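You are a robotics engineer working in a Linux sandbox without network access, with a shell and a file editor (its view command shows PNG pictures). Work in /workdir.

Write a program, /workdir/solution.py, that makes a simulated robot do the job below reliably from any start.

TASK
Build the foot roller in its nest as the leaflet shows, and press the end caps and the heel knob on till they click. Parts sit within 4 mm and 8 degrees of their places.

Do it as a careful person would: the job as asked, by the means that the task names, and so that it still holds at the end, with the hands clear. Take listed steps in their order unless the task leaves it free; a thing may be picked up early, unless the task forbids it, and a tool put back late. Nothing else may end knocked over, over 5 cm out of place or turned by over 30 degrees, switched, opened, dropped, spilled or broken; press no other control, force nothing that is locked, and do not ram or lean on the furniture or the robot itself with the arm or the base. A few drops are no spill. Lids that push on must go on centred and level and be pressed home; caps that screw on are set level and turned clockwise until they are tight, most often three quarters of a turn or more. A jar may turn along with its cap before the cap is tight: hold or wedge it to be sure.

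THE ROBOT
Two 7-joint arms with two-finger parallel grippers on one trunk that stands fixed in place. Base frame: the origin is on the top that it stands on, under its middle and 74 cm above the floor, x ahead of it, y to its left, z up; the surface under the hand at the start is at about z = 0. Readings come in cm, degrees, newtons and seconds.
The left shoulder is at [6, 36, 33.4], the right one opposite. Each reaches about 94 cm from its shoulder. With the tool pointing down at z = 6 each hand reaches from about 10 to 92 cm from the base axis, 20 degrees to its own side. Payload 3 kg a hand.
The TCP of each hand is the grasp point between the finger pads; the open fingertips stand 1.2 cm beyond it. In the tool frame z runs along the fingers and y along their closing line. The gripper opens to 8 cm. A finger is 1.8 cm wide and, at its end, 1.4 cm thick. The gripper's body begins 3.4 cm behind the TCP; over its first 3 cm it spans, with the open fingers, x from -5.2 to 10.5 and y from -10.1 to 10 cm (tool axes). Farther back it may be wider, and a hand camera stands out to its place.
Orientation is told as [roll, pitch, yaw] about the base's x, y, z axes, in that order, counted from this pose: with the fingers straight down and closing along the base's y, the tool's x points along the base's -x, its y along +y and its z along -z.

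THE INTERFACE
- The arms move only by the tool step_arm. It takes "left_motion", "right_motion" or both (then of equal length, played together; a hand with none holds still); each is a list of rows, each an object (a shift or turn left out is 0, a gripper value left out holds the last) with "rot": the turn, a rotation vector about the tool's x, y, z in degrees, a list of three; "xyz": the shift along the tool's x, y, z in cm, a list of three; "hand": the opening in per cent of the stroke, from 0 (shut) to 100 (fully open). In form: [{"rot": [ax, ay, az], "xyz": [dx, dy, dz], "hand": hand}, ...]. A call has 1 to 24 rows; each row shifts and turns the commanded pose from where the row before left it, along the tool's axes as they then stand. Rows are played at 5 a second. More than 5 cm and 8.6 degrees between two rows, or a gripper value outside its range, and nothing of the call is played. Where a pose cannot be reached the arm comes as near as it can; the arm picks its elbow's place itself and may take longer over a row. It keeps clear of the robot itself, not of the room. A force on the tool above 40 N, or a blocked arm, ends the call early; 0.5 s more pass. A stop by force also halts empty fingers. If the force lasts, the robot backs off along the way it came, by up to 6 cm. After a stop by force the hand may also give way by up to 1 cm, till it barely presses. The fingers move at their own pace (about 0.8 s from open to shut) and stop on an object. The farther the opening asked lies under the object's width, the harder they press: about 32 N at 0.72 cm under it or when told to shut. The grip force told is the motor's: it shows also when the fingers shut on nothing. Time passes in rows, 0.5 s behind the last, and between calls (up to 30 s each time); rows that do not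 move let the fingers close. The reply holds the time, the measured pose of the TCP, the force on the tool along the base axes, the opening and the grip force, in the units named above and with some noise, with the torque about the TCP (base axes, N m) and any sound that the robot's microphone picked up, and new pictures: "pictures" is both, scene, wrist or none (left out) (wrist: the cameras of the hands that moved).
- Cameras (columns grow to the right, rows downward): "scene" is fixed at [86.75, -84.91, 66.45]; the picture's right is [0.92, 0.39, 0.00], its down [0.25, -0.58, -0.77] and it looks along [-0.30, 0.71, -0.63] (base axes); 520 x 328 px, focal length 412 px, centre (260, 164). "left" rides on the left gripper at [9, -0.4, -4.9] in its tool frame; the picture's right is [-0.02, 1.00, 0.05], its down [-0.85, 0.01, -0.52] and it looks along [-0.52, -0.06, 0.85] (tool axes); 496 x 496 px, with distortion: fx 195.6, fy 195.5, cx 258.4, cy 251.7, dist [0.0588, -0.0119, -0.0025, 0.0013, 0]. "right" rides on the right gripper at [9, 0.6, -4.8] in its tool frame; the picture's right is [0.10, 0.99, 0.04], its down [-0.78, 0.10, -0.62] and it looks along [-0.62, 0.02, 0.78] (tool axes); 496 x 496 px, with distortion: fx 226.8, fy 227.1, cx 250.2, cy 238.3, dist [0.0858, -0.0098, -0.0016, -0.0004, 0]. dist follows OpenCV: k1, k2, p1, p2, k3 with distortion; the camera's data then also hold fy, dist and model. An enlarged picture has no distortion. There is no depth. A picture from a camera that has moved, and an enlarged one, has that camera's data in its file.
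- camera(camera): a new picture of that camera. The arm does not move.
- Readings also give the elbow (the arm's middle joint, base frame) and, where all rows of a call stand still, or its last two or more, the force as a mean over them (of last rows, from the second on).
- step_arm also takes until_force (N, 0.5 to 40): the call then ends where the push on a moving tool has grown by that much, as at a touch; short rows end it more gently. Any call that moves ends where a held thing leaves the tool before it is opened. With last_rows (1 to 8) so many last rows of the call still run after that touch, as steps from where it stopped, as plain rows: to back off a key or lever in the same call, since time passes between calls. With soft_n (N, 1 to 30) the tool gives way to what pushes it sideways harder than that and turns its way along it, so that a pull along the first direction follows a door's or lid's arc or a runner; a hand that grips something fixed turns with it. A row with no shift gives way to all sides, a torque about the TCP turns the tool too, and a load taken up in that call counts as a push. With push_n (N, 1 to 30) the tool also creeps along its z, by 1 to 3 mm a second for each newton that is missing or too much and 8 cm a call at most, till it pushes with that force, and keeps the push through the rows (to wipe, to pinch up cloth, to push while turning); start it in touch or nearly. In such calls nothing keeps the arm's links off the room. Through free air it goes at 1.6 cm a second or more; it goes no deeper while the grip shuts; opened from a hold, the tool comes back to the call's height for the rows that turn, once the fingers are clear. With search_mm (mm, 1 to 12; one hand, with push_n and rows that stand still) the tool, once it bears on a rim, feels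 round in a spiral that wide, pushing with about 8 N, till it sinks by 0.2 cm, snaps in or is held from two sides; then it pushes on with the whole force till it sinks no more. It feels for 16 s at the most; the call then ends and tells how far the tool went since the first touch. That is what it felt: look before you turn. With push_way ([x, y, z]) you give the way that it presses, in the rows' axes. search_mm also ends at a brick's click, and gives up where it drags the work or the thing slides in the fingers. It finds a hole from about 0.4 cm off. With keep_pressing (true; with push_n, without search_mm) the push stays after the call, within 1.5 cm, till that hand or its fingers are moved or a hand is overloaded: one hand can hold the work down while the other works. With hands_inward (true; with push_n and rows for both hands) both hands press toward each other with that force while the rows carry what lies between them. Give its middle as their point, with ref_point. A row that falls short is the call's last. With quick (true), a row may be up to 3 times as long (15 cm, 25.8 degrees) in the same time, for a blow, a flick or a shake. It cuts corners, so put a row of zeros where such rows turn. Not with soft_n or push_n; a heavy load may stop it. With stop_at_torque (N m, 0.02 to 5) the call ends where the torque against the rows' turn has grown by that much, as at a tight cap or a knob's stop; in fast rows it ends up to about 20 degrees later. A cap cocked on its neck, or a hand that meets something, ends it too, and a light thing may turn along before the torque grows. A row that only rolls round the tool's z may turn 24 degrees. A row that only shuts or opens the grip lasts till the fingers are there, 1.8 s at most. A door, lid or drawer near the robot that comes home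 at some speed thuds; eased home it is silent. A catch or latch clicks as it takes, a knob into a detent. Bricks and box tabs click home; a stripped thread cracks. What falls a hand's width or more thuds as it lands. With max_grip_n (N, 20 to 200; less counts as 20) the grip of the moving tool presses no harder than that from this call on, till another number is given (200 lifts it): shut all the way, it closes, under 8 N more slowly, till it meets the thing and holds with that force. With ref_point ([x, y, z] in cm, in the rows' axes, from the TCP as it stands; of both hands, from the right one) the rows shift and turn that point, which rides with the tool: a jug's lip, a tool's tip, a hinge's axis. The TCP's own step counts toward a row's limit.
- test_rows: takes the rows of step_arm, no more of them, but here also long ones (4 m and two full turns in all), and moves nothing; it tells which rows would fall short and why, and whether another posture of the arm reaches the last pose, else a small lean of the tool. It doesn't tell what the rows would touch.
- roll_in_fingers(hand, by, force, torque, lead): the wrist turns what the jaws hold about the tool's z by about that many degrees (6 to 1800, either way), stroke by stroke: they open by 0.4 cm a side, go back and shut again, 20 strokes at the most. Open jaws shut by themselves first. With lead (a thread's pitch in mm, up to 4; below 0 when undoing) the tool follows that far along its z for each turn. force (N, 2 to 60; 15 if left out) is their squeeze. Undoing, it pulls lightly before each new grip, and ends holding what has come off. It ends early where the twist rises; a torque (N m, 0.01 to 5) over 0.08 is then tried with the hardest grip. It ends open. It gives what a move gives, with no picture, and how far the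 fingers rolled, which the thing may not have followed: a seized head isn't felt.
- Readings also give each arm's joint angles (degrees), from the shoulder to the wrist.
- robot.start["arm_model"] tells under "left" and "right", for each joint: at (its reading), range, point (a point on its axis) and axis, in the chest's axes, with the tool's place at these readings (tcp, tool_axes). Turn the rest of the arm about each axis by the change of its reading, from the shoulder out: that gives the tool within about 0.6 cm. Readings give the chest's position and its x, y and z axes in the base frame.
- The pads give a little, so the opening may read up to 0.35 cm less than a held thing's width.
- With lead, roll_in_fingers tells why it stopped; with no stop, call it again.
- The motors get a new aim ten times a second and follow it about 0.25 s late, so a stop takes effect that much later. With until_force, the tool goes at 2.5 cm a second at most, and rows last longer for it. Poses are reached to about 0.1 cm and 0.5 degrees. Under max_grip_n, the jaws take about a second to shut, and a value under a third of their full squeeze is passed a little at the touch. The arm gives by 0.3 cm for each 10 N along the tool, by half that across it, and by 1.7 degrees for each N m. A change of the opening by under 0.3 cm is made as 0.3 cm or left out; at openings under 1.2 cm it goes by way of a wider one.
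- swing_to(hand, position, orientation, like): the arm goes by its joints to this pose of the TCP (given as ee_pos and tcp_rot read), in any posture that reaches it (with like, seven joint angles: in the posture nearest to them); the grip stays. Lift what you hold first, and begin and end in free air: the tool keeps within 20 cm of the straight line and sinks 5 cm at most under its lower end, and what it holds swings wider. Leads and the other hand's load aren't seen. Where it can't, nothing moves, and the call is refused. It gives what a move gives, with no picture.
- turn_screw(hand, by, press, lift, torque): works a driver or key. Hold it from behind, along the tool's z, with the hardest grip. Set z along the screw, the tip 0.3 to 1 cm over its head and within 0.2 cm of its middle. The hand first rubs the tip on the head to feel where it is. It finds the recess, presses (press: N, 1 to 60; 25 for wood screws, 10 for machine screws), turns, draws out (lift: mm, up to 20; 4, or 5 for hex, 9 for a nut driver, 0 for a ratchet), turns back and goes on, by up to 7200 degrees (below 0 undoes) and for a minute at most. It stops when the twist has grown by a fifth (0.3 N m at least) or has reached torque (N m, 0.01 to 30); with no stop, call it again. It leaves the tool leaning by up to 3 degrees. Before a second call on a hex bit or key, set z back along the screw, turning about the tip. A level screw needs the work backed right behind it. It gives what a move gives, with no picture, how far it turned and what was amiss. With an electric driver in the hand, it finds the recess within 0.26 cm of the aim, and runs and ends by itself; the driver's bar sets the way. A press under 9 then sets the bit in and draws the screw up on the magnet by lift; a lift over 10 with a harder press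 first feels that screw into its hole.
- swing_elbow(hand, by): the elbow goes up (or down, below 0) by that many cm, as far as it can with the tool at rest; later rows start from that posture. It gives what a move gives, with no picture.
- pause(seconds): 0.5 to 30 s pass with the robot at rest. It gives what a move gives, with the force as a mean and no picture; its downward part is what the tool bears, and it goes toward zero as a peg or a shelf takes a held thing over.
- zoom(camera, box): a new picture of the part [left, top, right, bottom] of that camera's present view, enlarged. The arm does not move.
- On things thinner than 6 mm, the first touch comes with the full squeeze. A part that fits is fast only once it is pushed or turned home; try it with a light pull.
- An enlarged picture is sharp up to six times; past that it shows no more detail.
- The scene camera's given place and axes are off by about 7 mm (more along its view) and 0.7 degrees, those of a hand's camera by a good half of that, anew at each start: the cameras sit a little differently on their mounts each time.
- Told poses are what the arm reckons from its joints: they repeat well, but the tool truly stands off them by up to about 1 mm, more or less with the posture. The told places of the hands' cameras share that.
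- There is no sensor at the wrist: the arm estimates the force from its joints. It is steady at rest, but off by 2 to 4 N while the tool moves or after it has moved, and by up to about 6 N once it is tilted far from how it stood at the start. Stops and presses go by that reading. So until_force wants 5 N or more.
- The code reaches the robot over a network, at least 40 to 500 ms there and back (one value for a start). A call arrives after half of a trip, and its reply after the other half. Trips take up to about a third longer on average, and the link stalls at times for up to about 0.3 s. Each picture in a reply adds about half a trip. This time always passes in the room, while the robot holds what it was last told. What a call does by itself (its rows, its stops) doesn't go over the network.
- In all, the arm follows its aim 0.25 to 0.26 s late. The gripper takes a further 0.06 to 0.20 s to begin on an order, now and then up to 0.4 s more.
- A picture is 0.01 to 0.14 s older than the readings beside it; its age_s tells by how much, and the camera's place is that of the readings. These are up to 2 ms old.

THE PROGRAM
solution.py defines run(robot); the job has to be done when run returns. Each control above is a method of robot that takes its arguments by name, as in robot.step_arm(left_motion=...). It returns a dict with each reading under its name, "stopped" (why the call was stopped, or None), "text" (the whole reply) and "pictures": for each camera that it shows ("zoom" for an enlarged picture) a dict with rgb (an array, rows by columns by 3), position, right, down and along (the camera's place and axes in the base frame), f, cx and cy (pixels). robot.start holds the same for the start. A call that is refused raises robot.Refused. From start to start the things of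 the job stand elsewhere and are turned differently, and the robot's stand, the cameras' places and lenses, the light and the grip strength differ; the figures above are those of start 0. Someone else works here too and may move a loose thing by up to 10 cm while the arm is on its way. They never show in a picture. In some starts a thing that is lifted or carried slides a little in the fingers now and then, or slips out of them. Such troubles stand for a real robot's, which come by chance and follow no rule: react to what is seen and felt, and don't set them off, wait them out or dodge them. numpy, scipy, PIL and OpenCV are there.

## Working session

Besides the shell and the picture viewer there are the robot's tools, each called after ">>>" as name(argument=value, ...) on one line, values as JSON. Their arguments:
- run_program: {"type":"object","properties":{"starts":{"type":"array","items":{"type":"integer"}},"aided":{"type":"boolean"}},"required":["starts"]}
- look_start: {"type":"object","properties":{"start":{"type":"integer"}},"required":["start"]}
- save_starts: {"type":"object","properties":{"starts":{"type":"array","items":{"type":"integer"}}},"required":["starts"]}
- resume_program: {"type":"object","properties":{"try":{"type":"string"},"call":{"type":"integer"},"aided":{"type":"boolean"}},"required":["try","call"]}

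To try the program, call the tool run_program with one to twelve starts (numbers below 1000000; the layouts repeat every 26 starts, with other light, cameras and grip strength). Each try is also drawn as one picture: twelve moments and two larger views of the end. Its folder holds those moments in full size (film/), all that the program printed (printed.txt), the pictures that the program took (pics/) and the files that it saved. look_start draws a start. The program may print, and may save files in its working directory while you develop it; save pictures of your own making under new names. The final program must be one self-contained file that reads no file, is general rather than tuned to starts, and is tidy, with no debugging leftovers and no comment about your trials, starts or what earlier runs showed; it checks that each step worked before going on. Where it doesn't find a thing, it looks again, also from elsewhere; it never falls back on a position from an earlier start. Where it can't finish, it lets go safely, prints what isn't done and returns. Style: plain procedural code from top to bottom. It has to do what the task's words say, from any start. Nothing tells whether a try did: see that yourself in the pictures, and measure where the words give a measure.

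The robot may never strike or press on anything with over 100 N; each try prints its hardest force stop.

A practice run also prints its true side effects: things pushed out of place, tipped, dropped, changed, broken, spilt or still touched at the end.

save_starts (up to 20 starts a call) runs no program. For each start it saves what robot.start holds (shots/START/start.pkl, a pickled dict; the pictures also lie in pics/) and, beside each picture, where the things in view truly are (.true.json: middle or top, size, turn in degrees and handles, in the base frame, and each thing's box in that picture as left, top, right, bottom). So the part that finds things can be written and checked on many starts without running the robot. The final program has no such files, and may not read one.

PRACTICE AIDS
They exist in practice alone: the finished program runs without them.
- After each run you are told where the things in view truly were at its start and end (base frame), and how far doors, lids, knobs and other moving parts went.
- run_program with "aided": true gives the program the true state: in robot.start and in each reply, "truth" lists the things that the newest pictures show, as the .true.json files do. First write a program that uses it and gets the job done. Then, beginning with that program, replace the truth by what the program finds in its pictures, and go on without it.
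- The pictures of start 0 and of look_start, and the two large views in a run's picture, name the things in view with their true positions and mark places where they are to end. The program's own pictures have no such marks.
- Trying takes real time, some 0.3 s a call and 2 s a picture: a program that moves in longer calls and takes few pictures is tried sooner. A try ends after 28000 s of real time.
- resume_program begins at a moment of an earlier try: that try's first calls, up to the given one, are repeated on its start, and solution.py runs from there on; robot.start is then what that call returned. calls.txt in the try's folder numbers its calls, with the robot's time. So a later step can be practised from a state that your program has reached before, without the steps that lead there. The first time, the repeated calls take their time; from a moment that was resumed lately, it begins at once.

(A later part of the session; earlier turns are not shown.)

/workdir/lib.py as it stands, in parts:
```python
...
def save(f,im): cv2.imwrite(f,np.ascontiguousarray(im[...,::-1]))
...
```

View /tmp/ends.png

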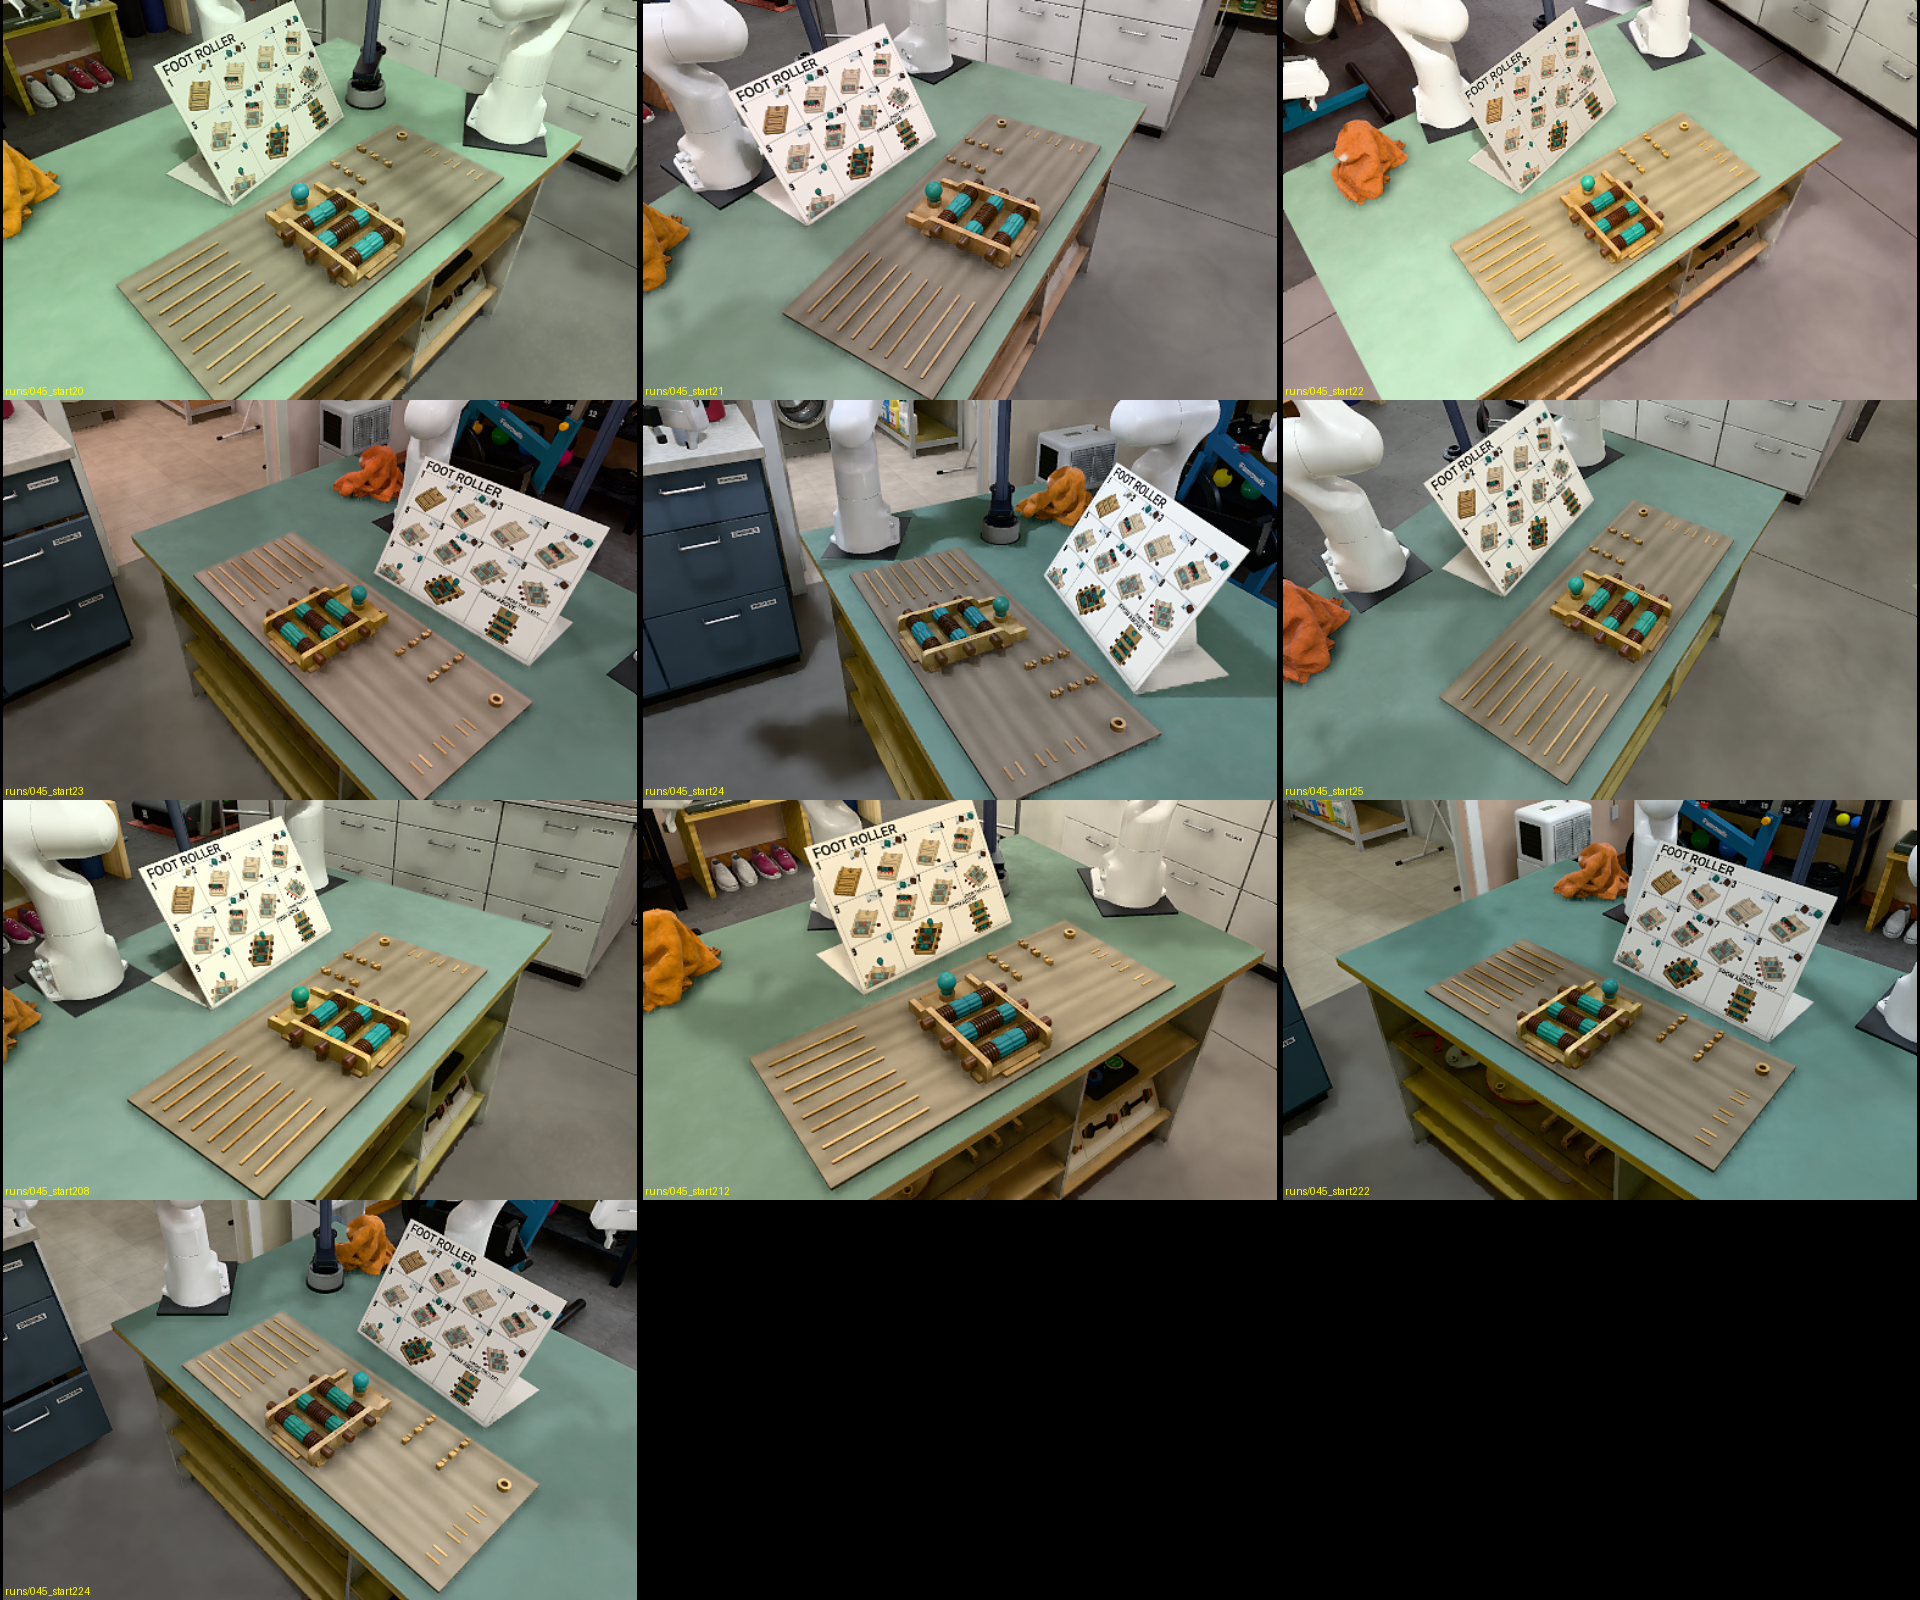

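View /tmp/zends.png

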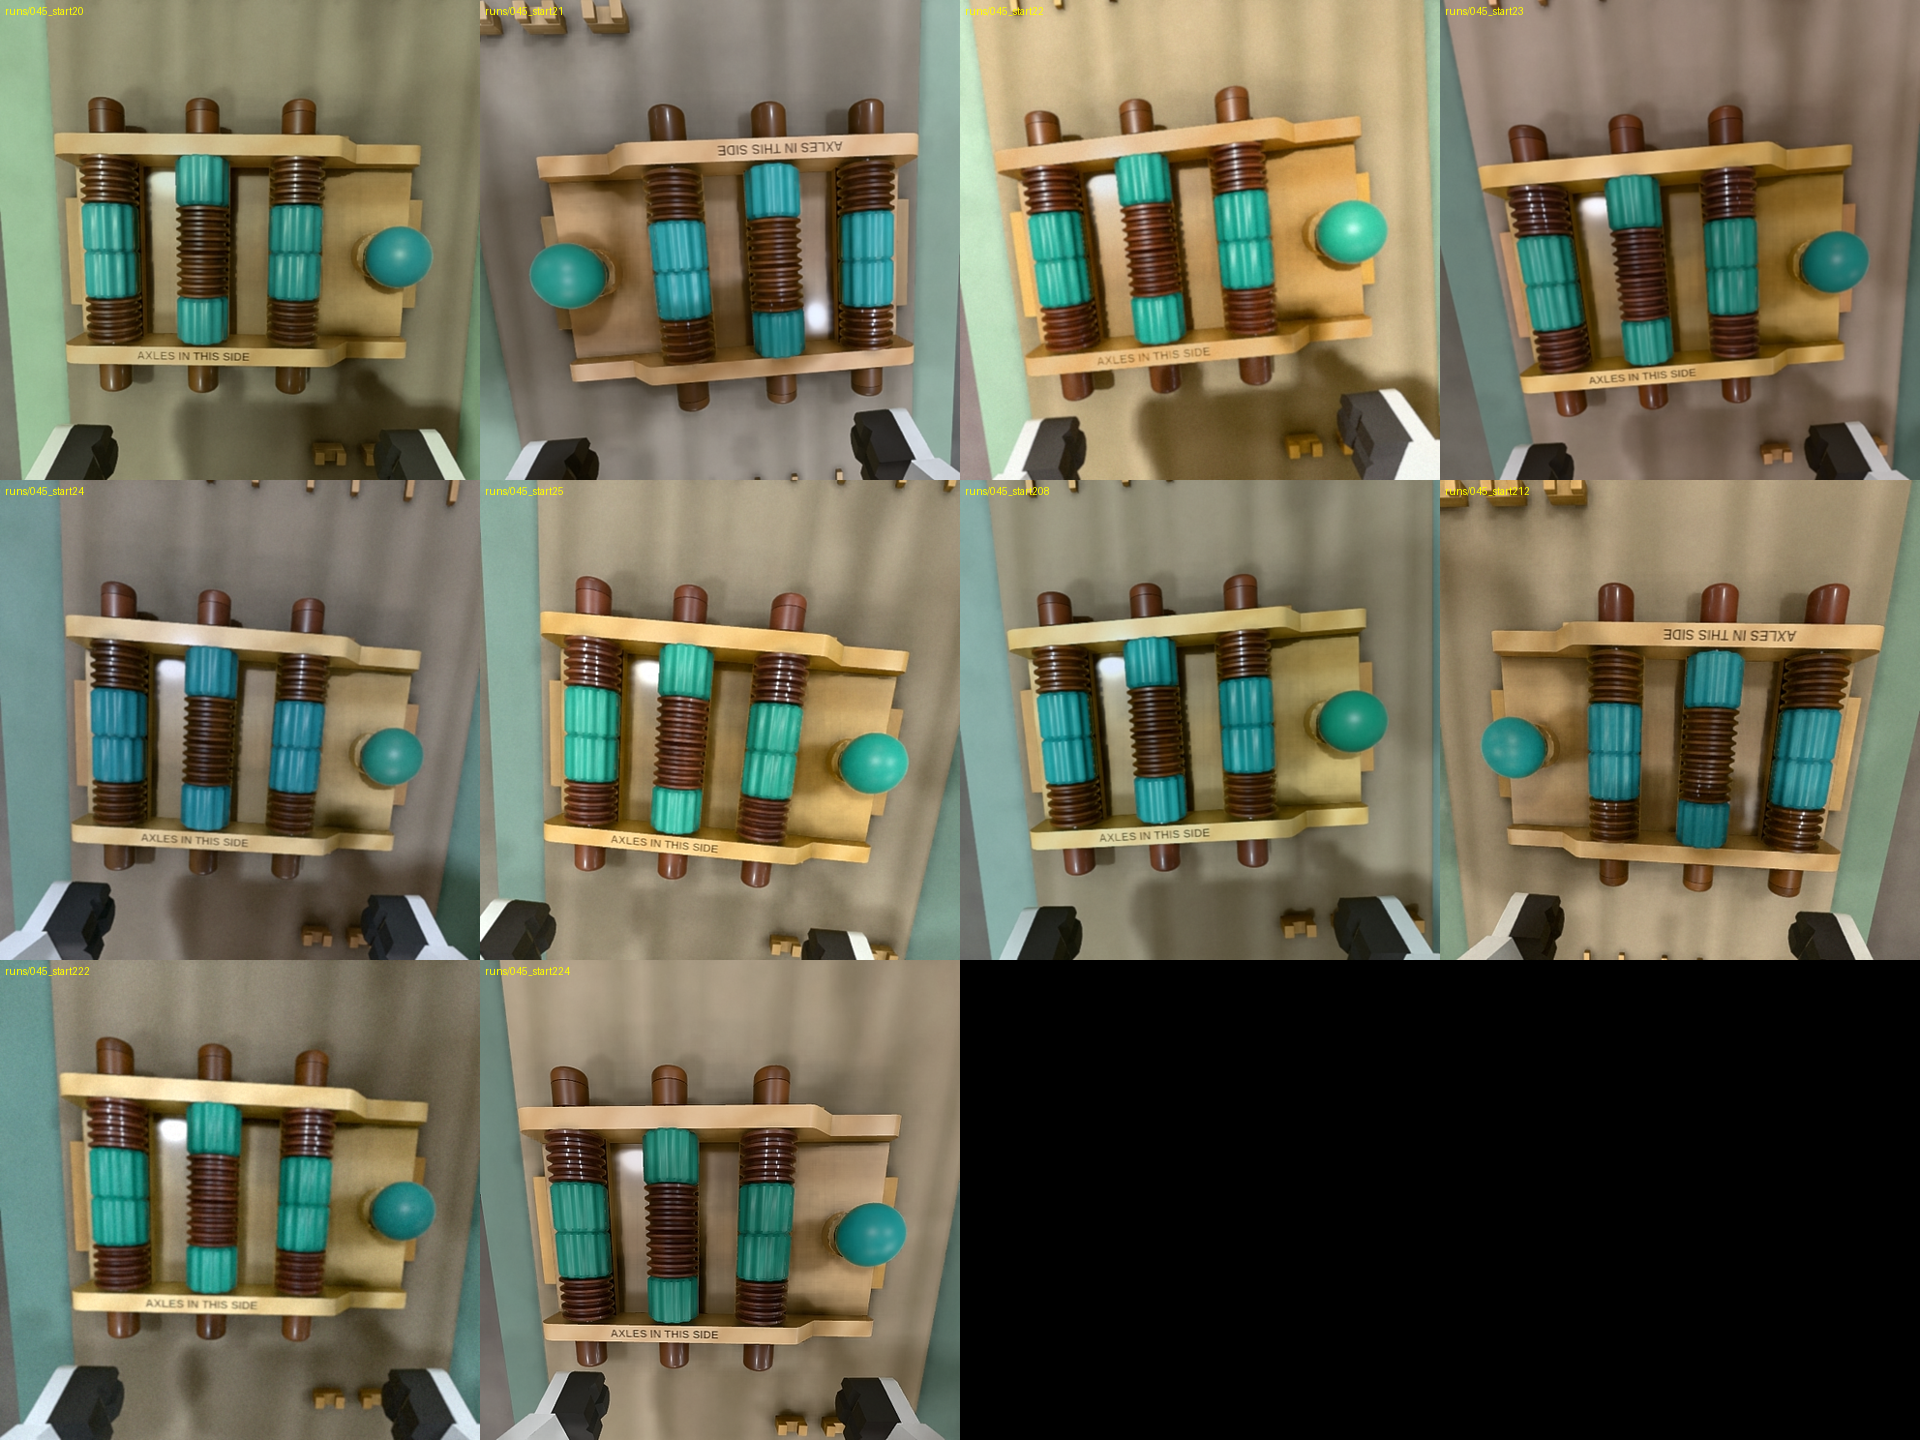

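```bash
cd /workdir && python3 -c "
from PIL import Image, ImageDraw
import glob,os
c={20:(325,113),21:(906-640,131),22:(1600-1280,106),23:(502,625-400),24:(1126-640,643-400),25:(1566-1280,503-400),208:(312,925-800),212:(981-640,913-800),222:(1740-1280,1002-800),224:(466,1389-1200)}
W=Image.new('RGB',(380*5,380*2))
for i,(s,(x,y)) in enumerate(c.items()):
    f=sorted(glob.glob(f'runs/045_start{s}/film/*.png'))[-1]
    im=Image.open(f).convert('RGB').crop((x-27,y-27,x+27,y+27)).resize((378,378),Image.LANCZOS)
    ImageDraw.Draw(im).text((5,5),str(s),fill=(255,0,0))
    W.paste(im,(380*(i%5),380*(i//5)))
W.save('/tmp/leaf.png')
"; grep -n "click" solution.py | head -30
```

```text
125:    NOW.update(reply, clicks=NOW.get("clicks", 0) + ("snap" in heard or "click" in heard))
1656:def press(robot, ways, clicks):
1657:    """Presses with each hand along its way, harder and harder, till one more click is heard; then eases off."""
1661:        if NOW["clicks"] > clicks or sum((pose(hand)[0] - first[hand]) @ way for hand, way in ways.items()) > 1.5:
1688:    """Slips the load on at the end of the goal's way and presses it home; tells whether it clicked.
1692:    home, axis, clicks = goal["way"][-1], goal["axis"], NOW["clicks"]
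1703:            press(robot, {hand: way, backing: -way} if backing else {hand: way}, clicks)
1704:        if NOW["clicks"] > clicks:
1726:        clicked = seat(robot, hand, goal, other)
1729:        if clicked:
```

View /tmp/leaf.png

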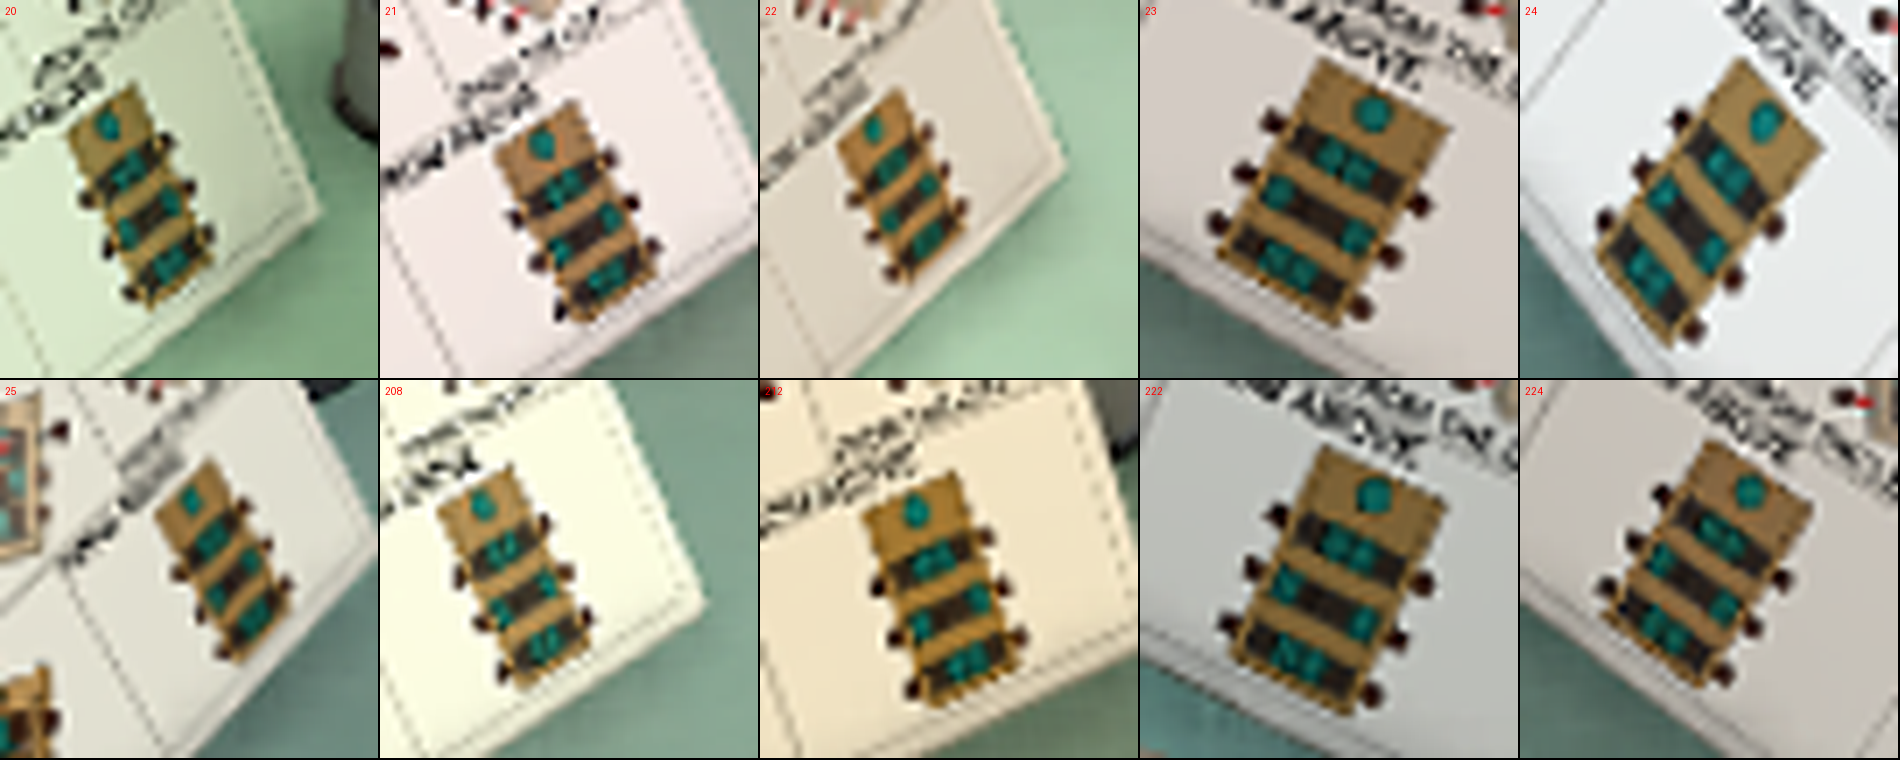

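View /workdir/runs/045_start24/film.png

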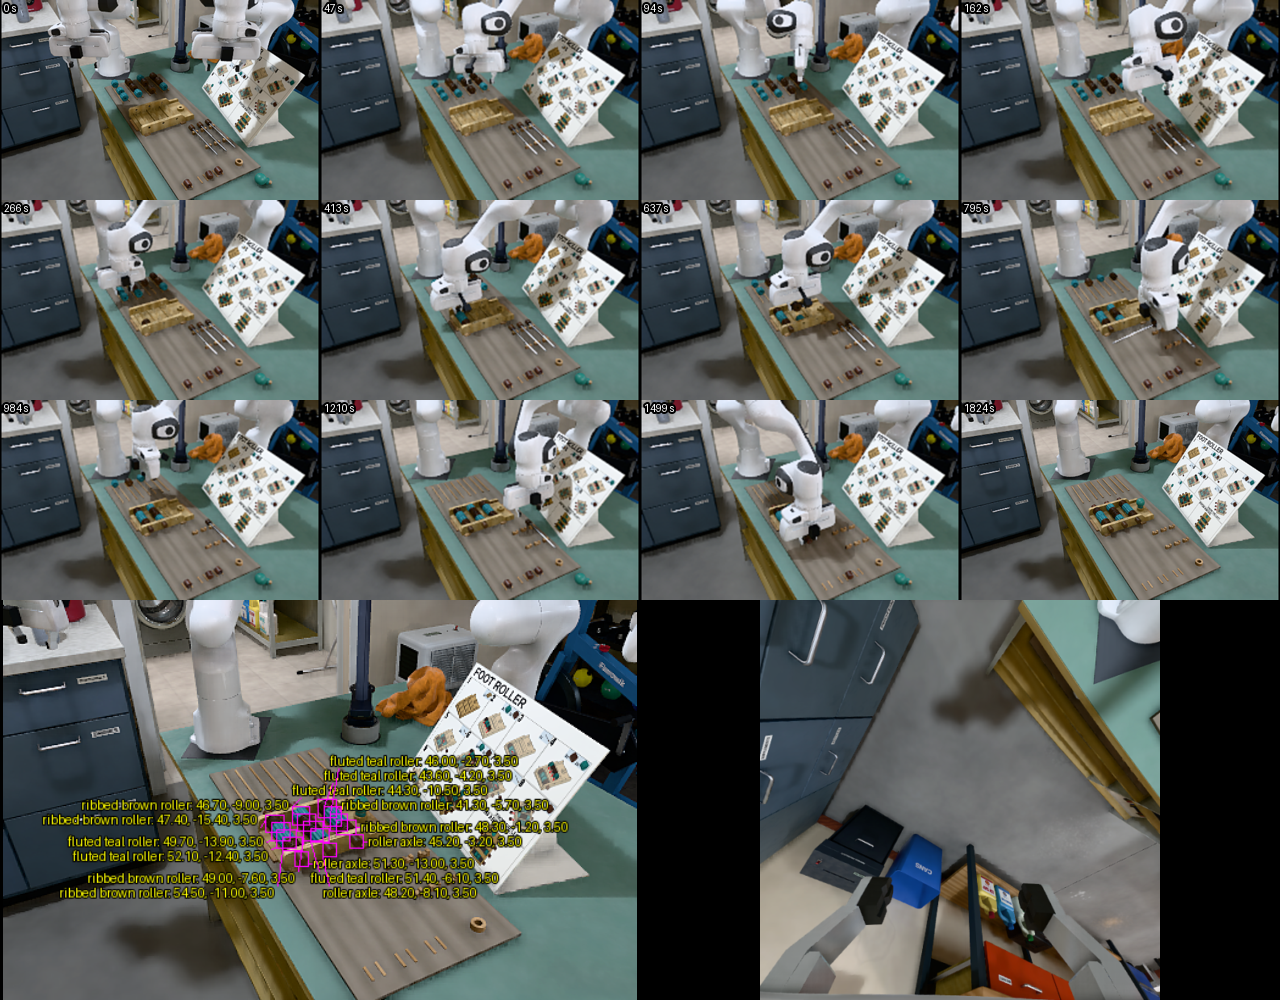

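View /workdir/runs/045_start21/film.png

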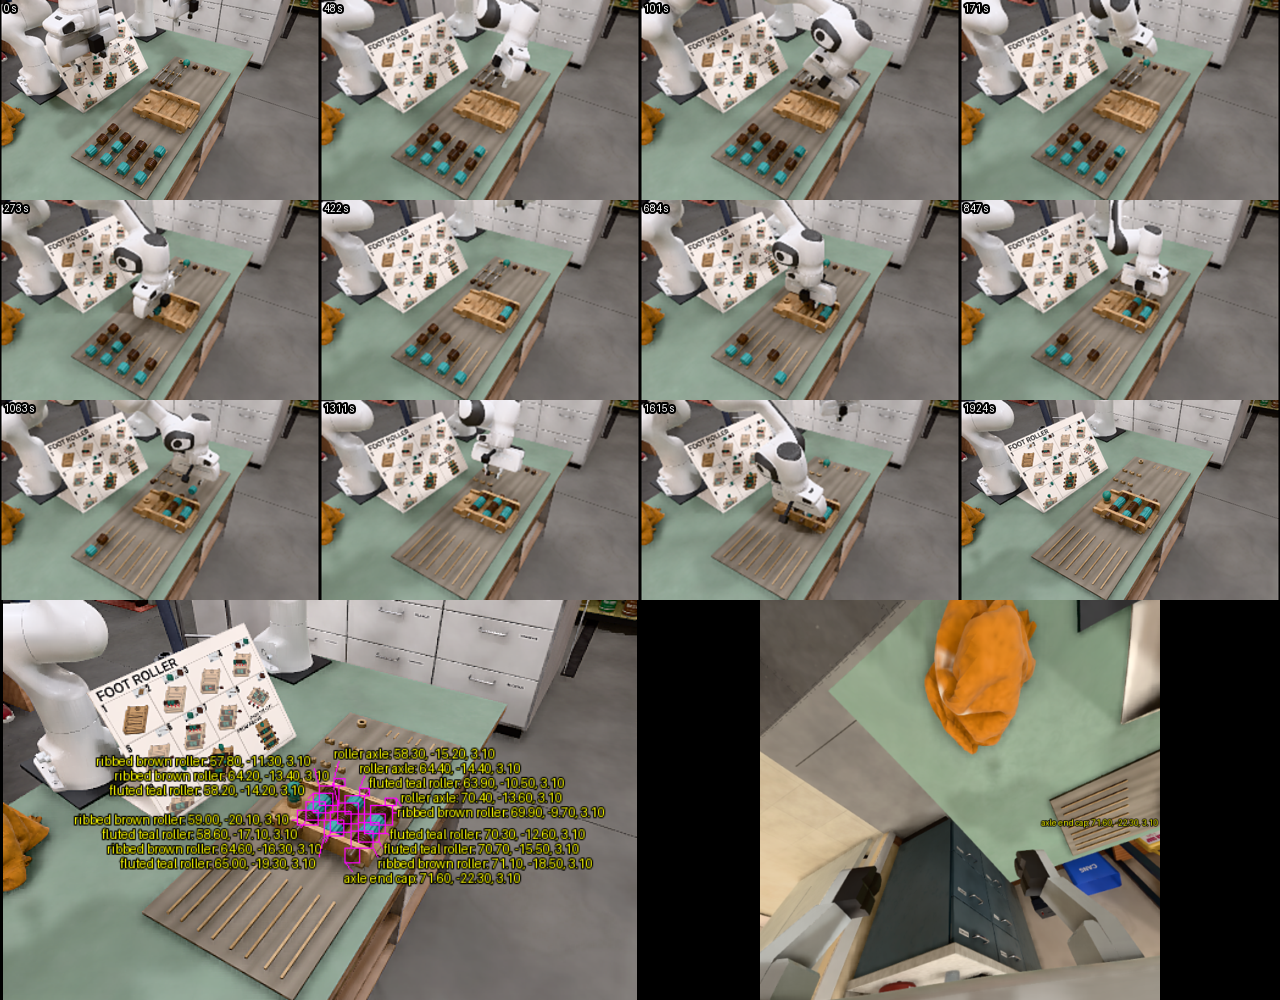

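```bash
cd /workdir && for d in runs/045*; do echo "$d pics=$(ls $d/pics/*.png | wc -l) scene=$(ls $d/pics/*scene.png 2>/dev/null| wc -l) $(awk '{print $4}' $d/calls.txt | sort | uniq -c | tr '\n' ' ' | tr -s ' ')"; awk 'NF>4' $d/calls.txt | cut -c1-150 | head -12; done; sed -n 1480,1792p solution.py
```

```text
runs/045_start20 pics=91 scene=1  1 pause 484 step_arm 67 swing_elbow 165 test_rows 88 zoom 
runs/045_start208 pics=92 scene=1  1 pause 502 step_arm 43 swing_elbow 171 test_rows 89 zoom 
runs/045_start21 pics=102 scene=1  3 pause 542 step_arm 46 swing_elbow 191 test_rows 99 zoom 
runs/045_start212 pics=93 scene=1  484 step_arm 53 swing_elbow 169 test_rows 90 zoom 
runs/045_start22 pics=101 scene=1  1 pause 543 step_arm 46 swing_elbow 190 test_rows 98 zoom 
runs/045_start222 pics=88 scene=1  462 step_arm 38 swing_elbow 161 test_rows 85 zoom 
runs/045_start224 pics=96 scene=1  547 step_arm 40 swing_elbow 190 test_rows 93 zoom 
runs/045_start23 pics=90 scene=1  1 pause 483 step_arm 45 swing_elbow 165 test_rows 87 zoom 
runs/045_start24 pics=98 scene=1  1 pause 555 step_arm 57 swing_elbow 279 test_rows 95 zoom 
runs/045_start25 pics=90 scene=1  487 step_arm 38 swing_elbow 170 test_rows 87 zoom 
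            search(robot, kind, STORES[kind])
            searched = True
        part, plan, stage = next_move(kind, goal)
        if not plan:
            return None
        hand = plan[0]
        if pick(robot, part, *plan) and not stage and carry(robot, hand, goal):
            return hand
        set_down(robot, hand, stage)
    return None


# ---------------------------------------------------------------- the steps of the job

def refit_frame(view, seek=False):
    """Measures the frame anew, as it can creep; tells whether the picture was good for that."""
    before = dict(WORK)
    share = fit_frame([view], [3, 3, 0.05, 3, 0] if seek else [0.3, 0.3, 0.05, 0.5, 0], (0.4, 0.25, 0.12), seek)
    if share < 0.85:
        WORK.update(before)
    return share >= 0.85


def review(robot, parts):
    """Looks at the frame from above, from both sides if need be; returns the parts that don't show."""
    for hand in sorted(HANDS, key=lambda hand: norm(pose(hand)[0] - WORK["origin"])):
        headings = [SIDE[hand] * heading for heading in (-90, -60, -120, 90, 60, 120, 0, 180)]
        view = look_at(robot, hand, to_base([-2.5, 0, 2]), headings, [22, 28], frame_ball())
        if view:
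            if not refit_frame(view):
                refit_frame(view, seek=True)
            parts = [part for part in parts if not shows(view, part)]
            if not parts:
                break
    return parts


def slot_y(slot):
    return WALL_IN - (slot + 0.5) * ROLLER_LENGTH


def row_of(x):
    """The rollers that the leaflet shows in a row, from the side where the axle goes in."""
    return [{"kind": kind, "centre": to_base((x, slot_y(slot), ROLLER_Z)), "axis": WORK["axes"][:, 1], "slot": slot}
            for slot, kind in enumerate(PATTERN[ROWS.index(x)])]


def close_up(robot, hand, x):
    """Pushes a row's first three rollers together with the shut fingers, to make room for the fourth."""
    axes = tool_axes(np.copysign(90, heading_of(pose(hand)[1][:, 0])))
    touch = to_base((x, slot_y(2.5), ROLLER_Z)) + WORK["axes"] @ [0, -0.9, 0.9]
    ahead = WORK["axes"][:, 1]
    set_jaws(robot, hand, 0)
    glide(robot, hand, touch - 1.0 * ahead + 3 * Z, axes)
    if glide(robot, hand, touch - 1.0 * ahead, step=0.4, until_force=8):
        glide(robot, hand, touch + 0.2 * ahead, step=0.1, until_force=7)
        glide(robot, hand, touch - 0.7 * ahead, step=0.15)
    rise(robot, hand)


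def place_roller(robot, x, slot):
    """Lowers a roller into its row, a little short of its place, and slides it up to the wall or near its neighbour."""
    kind, last = PATTERN[ROWS.index(x)][slot], slot == 3
    entry = slot_y(slot) - (0.2 if last else 0.5 + 0.1 * slot)
    goal = {"hands": ("right", "left"), "axis": Y, "headings": (90, -90), "lean": 15,
            "way": [(x, entry, 7.0), (x, entry, ROLLER_Z + 0.3)]}
    hand = fetch(robot, kind, goal)
    if not hand:
        return False
    refit_frame(snap(robot, hand, frame_ball()))
    low, on_wall = ROLLER_Z + 0.12, WALL_TOP + 1.7
    for _ in range(7):
        move_load(robot, hand, (x, entry, 6.7), Y)
        move_load(robot, hand, (x, entry, low), Y, 0.2, until_force=8)
        if holds(hand) and low + 0.35 < load_at(hand)[2] < on_wall - 0.2:
            move_load(robot, hand, (x, entry, low), Y, 0.2, until_force=16)
        if not holds(hand):
            return False
        height = load_at(hand)[2]
        if height < low + 0.35:
            if not last:
                end = slot_y(slot) - (0.12 * slot if slot else -0.35)
                move_load(robot, hand, (x, end, low + 0.05), Y, 0.1, until_force=7)
            done = let_go(robot, hand, fitted=(x, slot))
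            if done and slot == 2:
                close_up(robot, hand, x)
            return done
        entry += 0.1 if last and abs(height - on_wall) < 0.17 else -0.1 if last else -0.35
        move_load(robot, hand, load_at(hand) * [1, 1, 0] + 6.7 * Z, Y)
    set_down(robot, hand)
    return False


def laid(x, first=0):
    return [part for part in PARTS if part.get("fitted") in [(x, slot) for slot in range(first, 4)]]


def loosen(robot, x, first):
    """Looks for strays in the frame. From a slot on, a row's rollers count as such and will be taken out."""
    for part in laid(x, first):
        part["fitted"] = False
    survey(robot, COLOURS, (x, 0))


def fill_row(robot, x):
    """Lays in the rollers that a row lacks, till a look from above shows all four in their places."""
    for _ in range(8):
        survey(robot, COLOURS, STORES["brown"])
        full = all(place_roller(robot, x, slot) for slot in range(len(laid(x)), 4))
        missing = review(robot, row_of(x)[:len(laid(x))])
        if full and not missing:
            return True
        loosen(robot, x, missing[0]["slot"] if missing else 4)
    return False


def sight_axle(robot, hand, point):
    """Holds an axle's tip before the frame's wall, where it shows plainly, to see how the axle points."""
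    level = HELD[hand]["axis"]
    for droop in (0, 5, -5):
        HELD[hand]["axis"] = turn(Y, droop) @ level
        move_load(robot, hand, point, -Y)
        if not holds(hand):
            return
        place, axes = pose(hand)
        axle = carried(HELD[hand], place, axes)
        tip = axle["centre"] + WORK["scale"] * (AXLE_TIP - 0.7) * axle["axis"]
        shifts = np.array(list(product(np.arange(-0.6, 0.6, 0.03), [0], np.arange(-1.3, 1.3, 0.03))))
        view = snap(robot, hand, np.array([[*tip, 2.5]]))
        seen, strength = disc_at(view, tip + shifts @ WORK["axes"].T, 0.36)
        if strength > 0.15:
            level = unit(seen - axle["centre"]) @ axes
            break
    HELD[hand]["axis"] = level


def place_axle(robot, x):
    """Threads an axle through the near wall, the row of rollers and the far wall."""
    home = np.array([x, WALL_OUT + 1.03, HOLE_Z])
    start = np.array([x, WALL_OUT + AXLE_TIP + 0.8, HOLE_Z])
    goal = {"hands": ("left", "right"), "axis": -Y, "headings": (90,), "lean": 25,
            "way": [start + [0, 1, 2.5], *np.linspace(start, home + 0.3 * Y, 10)]}
    survey(robot, ("axle", "knob", "cap"), STORES["axle"])
    hand = fetch(robot, "axle", goal)
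    if not hand:
        return False
    for count, nudge in enumerate(np.array(NUDGES)):
        if count % 3 == 0:
            sight_axle(robot, hand, start + [1.4, 0.6, -0.2])
        move_load(robot, hand, start + nudge, -Y, until_force=12)
        entered = move_load(robot, hand, start + nudge - 3 * Y, -Y, 0.2, until_force=8)
        if entered and move_load(robot, hand, home + nudge / 2 + 3.5 * Y, -Y, 0.5, until_force=12):
            move_load(robot, hand, home - 0.2 * Y, -Y, 0.25, until_force=12)
        if not holds(hand):
            return False
        if norm(load_at(hand) - home) < 0.65:
            return let_go(robot, hand, fitted=True)
        move_load(robot, hand, start + nudge + 0.6 * Y, -Y, 0.8, until_force=25)
        if not holds(hand) or entered and count > 1:
            break
    set_down(robot, hand)
    return False


def build_row(robot, x):
    """Fills a row and threads its axle; rollers that keep stopping the axle are laid in anew."""
    for attempt in range(4):
        if attempt == 3:
            loosen(robot, x, 0)
        if not fill_row(robot, x):
            break
        if place_axle(robot, x):
            return True
    return False


def press(robot, ways, clicks):
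    """Presses with each hand along its way, harder and harder, till one more click is heard; then eases off."""
    rest = {hand: force(hand) for hand in ways}
    first = {hand: pose(hand)[0] for hand in ways}
    for wanted in [4] * 3 + list(range(6, 33, 2)) + [32] * 3:
        if NOW["clicks"] > clicks or sum((pose(hand)[0] - first[hand]) @ way for hand, way in ways.items()) > 1.5:
            break
        lacking = {hand: wanted + (force(hand) - rest[hand]) @ way for hand, way in ways.items()}
        if not play(robot, {hand: [(ORDERED[hand][0] + np.clip(lacking[hand] / 35, -0.1, 0.2) * way, ORDERED[hand][1])]
                            for hand, way in ways.items()}):
            break
    play(robot, {hand: line_to(hand, pose(hand)[0] - 0.05 * way, ORDERED[hand][1], 5) for hand, way in ways.items()})


def back_axle(robot, hand, x):
    """Sets the side of the shut fingers behind an axle's head."""
    beside = body_balls(OTHER[hand], joints(OTHER[hand]))
    touch = to_base((x, WALL_OUT + 2.05, HOLE_Z)) + WORK["axes"] @ [0, 0.95, 0.1]
    away = WORK["axes"][:, 1]
    way = [touch + 2 * away + HOVER * Z, touch + 1.5 * away, touch + 0.5 * away]
    for roll, lean, heading in product((0, 15, -15, 30, -30), (0, 8, 16), (90, 70, 110)):
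        axes = tool_axes(heading, lean, roll)
        q = reach(hand, [(place, axes) for place in way], 0, beside=beside)
        if q is not None:
            set_jaws(robot, hand, 0)
            if follow(robot, hand, q) and glide(robot, hand, way[1], axes, until_force=10):
                glide(robot, hand, touch, axes, 0.2, until_force=7)
                return True
    return False


def seat(robot, hand, goal, backing=None):
    """Slips the load on at the end of the goal's way and presses it home; tells whether it clicked.

    On a rim it feels for the hole. After a miss it backs off and looks at the load again.
    """
    home, axis, clicks = goal["way"][-1], goal["axis"], NOW["clicks"]
    way = WORK["axes"] @ axis
    for _ in range(3):
        move_load(robot, hand, home - 1.7 * axis, axis)
        move_load(robot, hand, home - 0.3 * axis, axis, 0.12, until_force=8)
        if holds(hand) and (home - load_at(hand)) @ axis > 0.65:
            play(robot, {hand: [ORDERED[hand]] * 3}, push_n=10, push_way=(way @ pose(hand)[1]).tolist(), search_mm=4)
            ORDERED[hand] = pose(hand)
        if not holds(hand):
            return False
        if norm(home - load_at(hand)) < 0.75:
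            press(robot, {hand: way, backing: -way} if backing else {hand: way}, clicks)
        if NOW["clicks"] > clicks:
            return True
        glide(robot, hand, pose(hand)[0] - 1.5 * way, step=0.3, until_force=15)
        if move_load(robot, hand, goal["way"][0], axis, until_force=15):
            inspect(robot, hand)
    return False


def place_cap(robot, x):
    """Slips a cap on an axle's tip and presses it home against the other hand.

    The way starts over the bare board, against which the cap shows well in the fingers.
    """
    home = np.array([x, -WALL_OUT - 1.2, HOLE_Z - 0.07])
    goal = {"hands": ("right",), "axis": Y, "headings": (-90,), "lean": 20,
            "way": [home + [0, -13, 1.5], home - 2.5 * Y, home]}
    survey(robot, ("knob", "cap"), STORES["cap"])
    hand = fetch(robot, "cap", goal)
    if not hand:
        return False
    other = OTHER[hand]
    if move_load(robot, hand, goal["way"][1], Y) and back_axle(robot, other, x):
        clicked = seat(robot, hand, goal, other)
        glide(robot, other, pose(other)[0] + WORK["axes"][:, 1])
        rise(robot, other)
        if clicked:
            return let_go(robot, hand, fitted=True)
    set_down(robot, hand)
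    return False


def place_knob(robot):
    """Sets the knob's peg in the socket and presses it home."""
    home = SOCKET + 2.45 * Z
    goal = {"hands": ("left", "right"), "axis": -Z, "headings": (90, -90, 60, -60, 120, -120, 30, -30, 0), "lean": 46,
            "way": [home + 4 * Z, home]}
    survey(robot, ("knob",), STORES["knob"])
    hand = fetch(robot, "knob", goal)
    if not hand:
        return False
    if seat(robot, hand, goal):
        return let_go(robot, hand, fitted=True)
    set_down(robot, hand)
    return False


def build(robot):
    """Takes the leaflet's steps in their order; returns what is left undone, if anything."""
    if not measure_frame(robot):
        return "everything, as the frame was not found"
    survey(robot, ("axle", "knob", "cap"), STORES["axle"])
    survey(robot, ("knob", "cap"), STORES["cap"])
    for number, x in enumerate(ROWS, 1):
        if not build_row(robot, x):
            return f"the {'axle' if len(laid(x)) == 4 else 'rollers'} of row {number}, and all later steps"
    for number, x in enumerate(ROWS, 1):
        review(robot, [])
        if not any(place_cap(robot, x) for _ in range(3)):
            return f"the end cap of row {number}, and all later steps"
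    review(robot, [])
    if not any(place_knob(robot) for _ in range(3)):
        return "the heel knob"
    knobs = [part for part in PARTS if part["kind"] == "knob" and part.get("fitted")]
    if review(robot, [roller for x in ROWS for roller in row_of(x)] + knobs):
        return "the last look does not show every roller and the knob in its place"
    return None


def withdraw(robot):
    """Lays down whatever the hands still hold and takes them clear of the work."""
    for hand in sorted(HANDS, key=lambda hand: norm(pose(hand)[0] - WORK["origin"])):
        ORDERED[hand] = pose(hand)
        set_down(robot, hand)
        if not park(robot, hand):
            rise(robot, hand, 10)


def run(robot):
    note(robot.start)
    load_arms(robot.start)
    load_eyes(robot.start)
    try:
        undone = build(robot)
    except robot.Refused as refusal:
        undone = f"the rest of the job, as the robot refused a call ({refusal})"
    withdraw(robot)
    print("Not done: " + undone if undone else "The foot roller is built.")
```

```bash
cd /workdir && python3 -c "
from PIL import Image, ImageDraw
import glob,os
for s in (21,22,24,224):
    fs=sorted(glob.glob(f'runs/045_start{s}/pics/*zoom.png'),key=lambda p:int(os.path.basename(p).split('_')[0]))
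    W=Image.new('RGB',(180*11,180*9))
    for i,f in enumerate(fs):
        im=Image.open(f).convert('RGB'); im.thumbnail((178,178)); d=ImageDraw.Draw(im); d.rectangle((0,0,30,12),fill=0); d.text((2,1),os.path.basename(f).split('_')[0],fill=(255,255,0))
        W.paste(im,(180*(i%11),180*(i//11)))
    W.save(f'/tmp/sheet{s}.png')
"; grep -n "pause" solution.py
```

```text
354:        note(dict(robot.pause(seconds=1), stopped=stopped))
```

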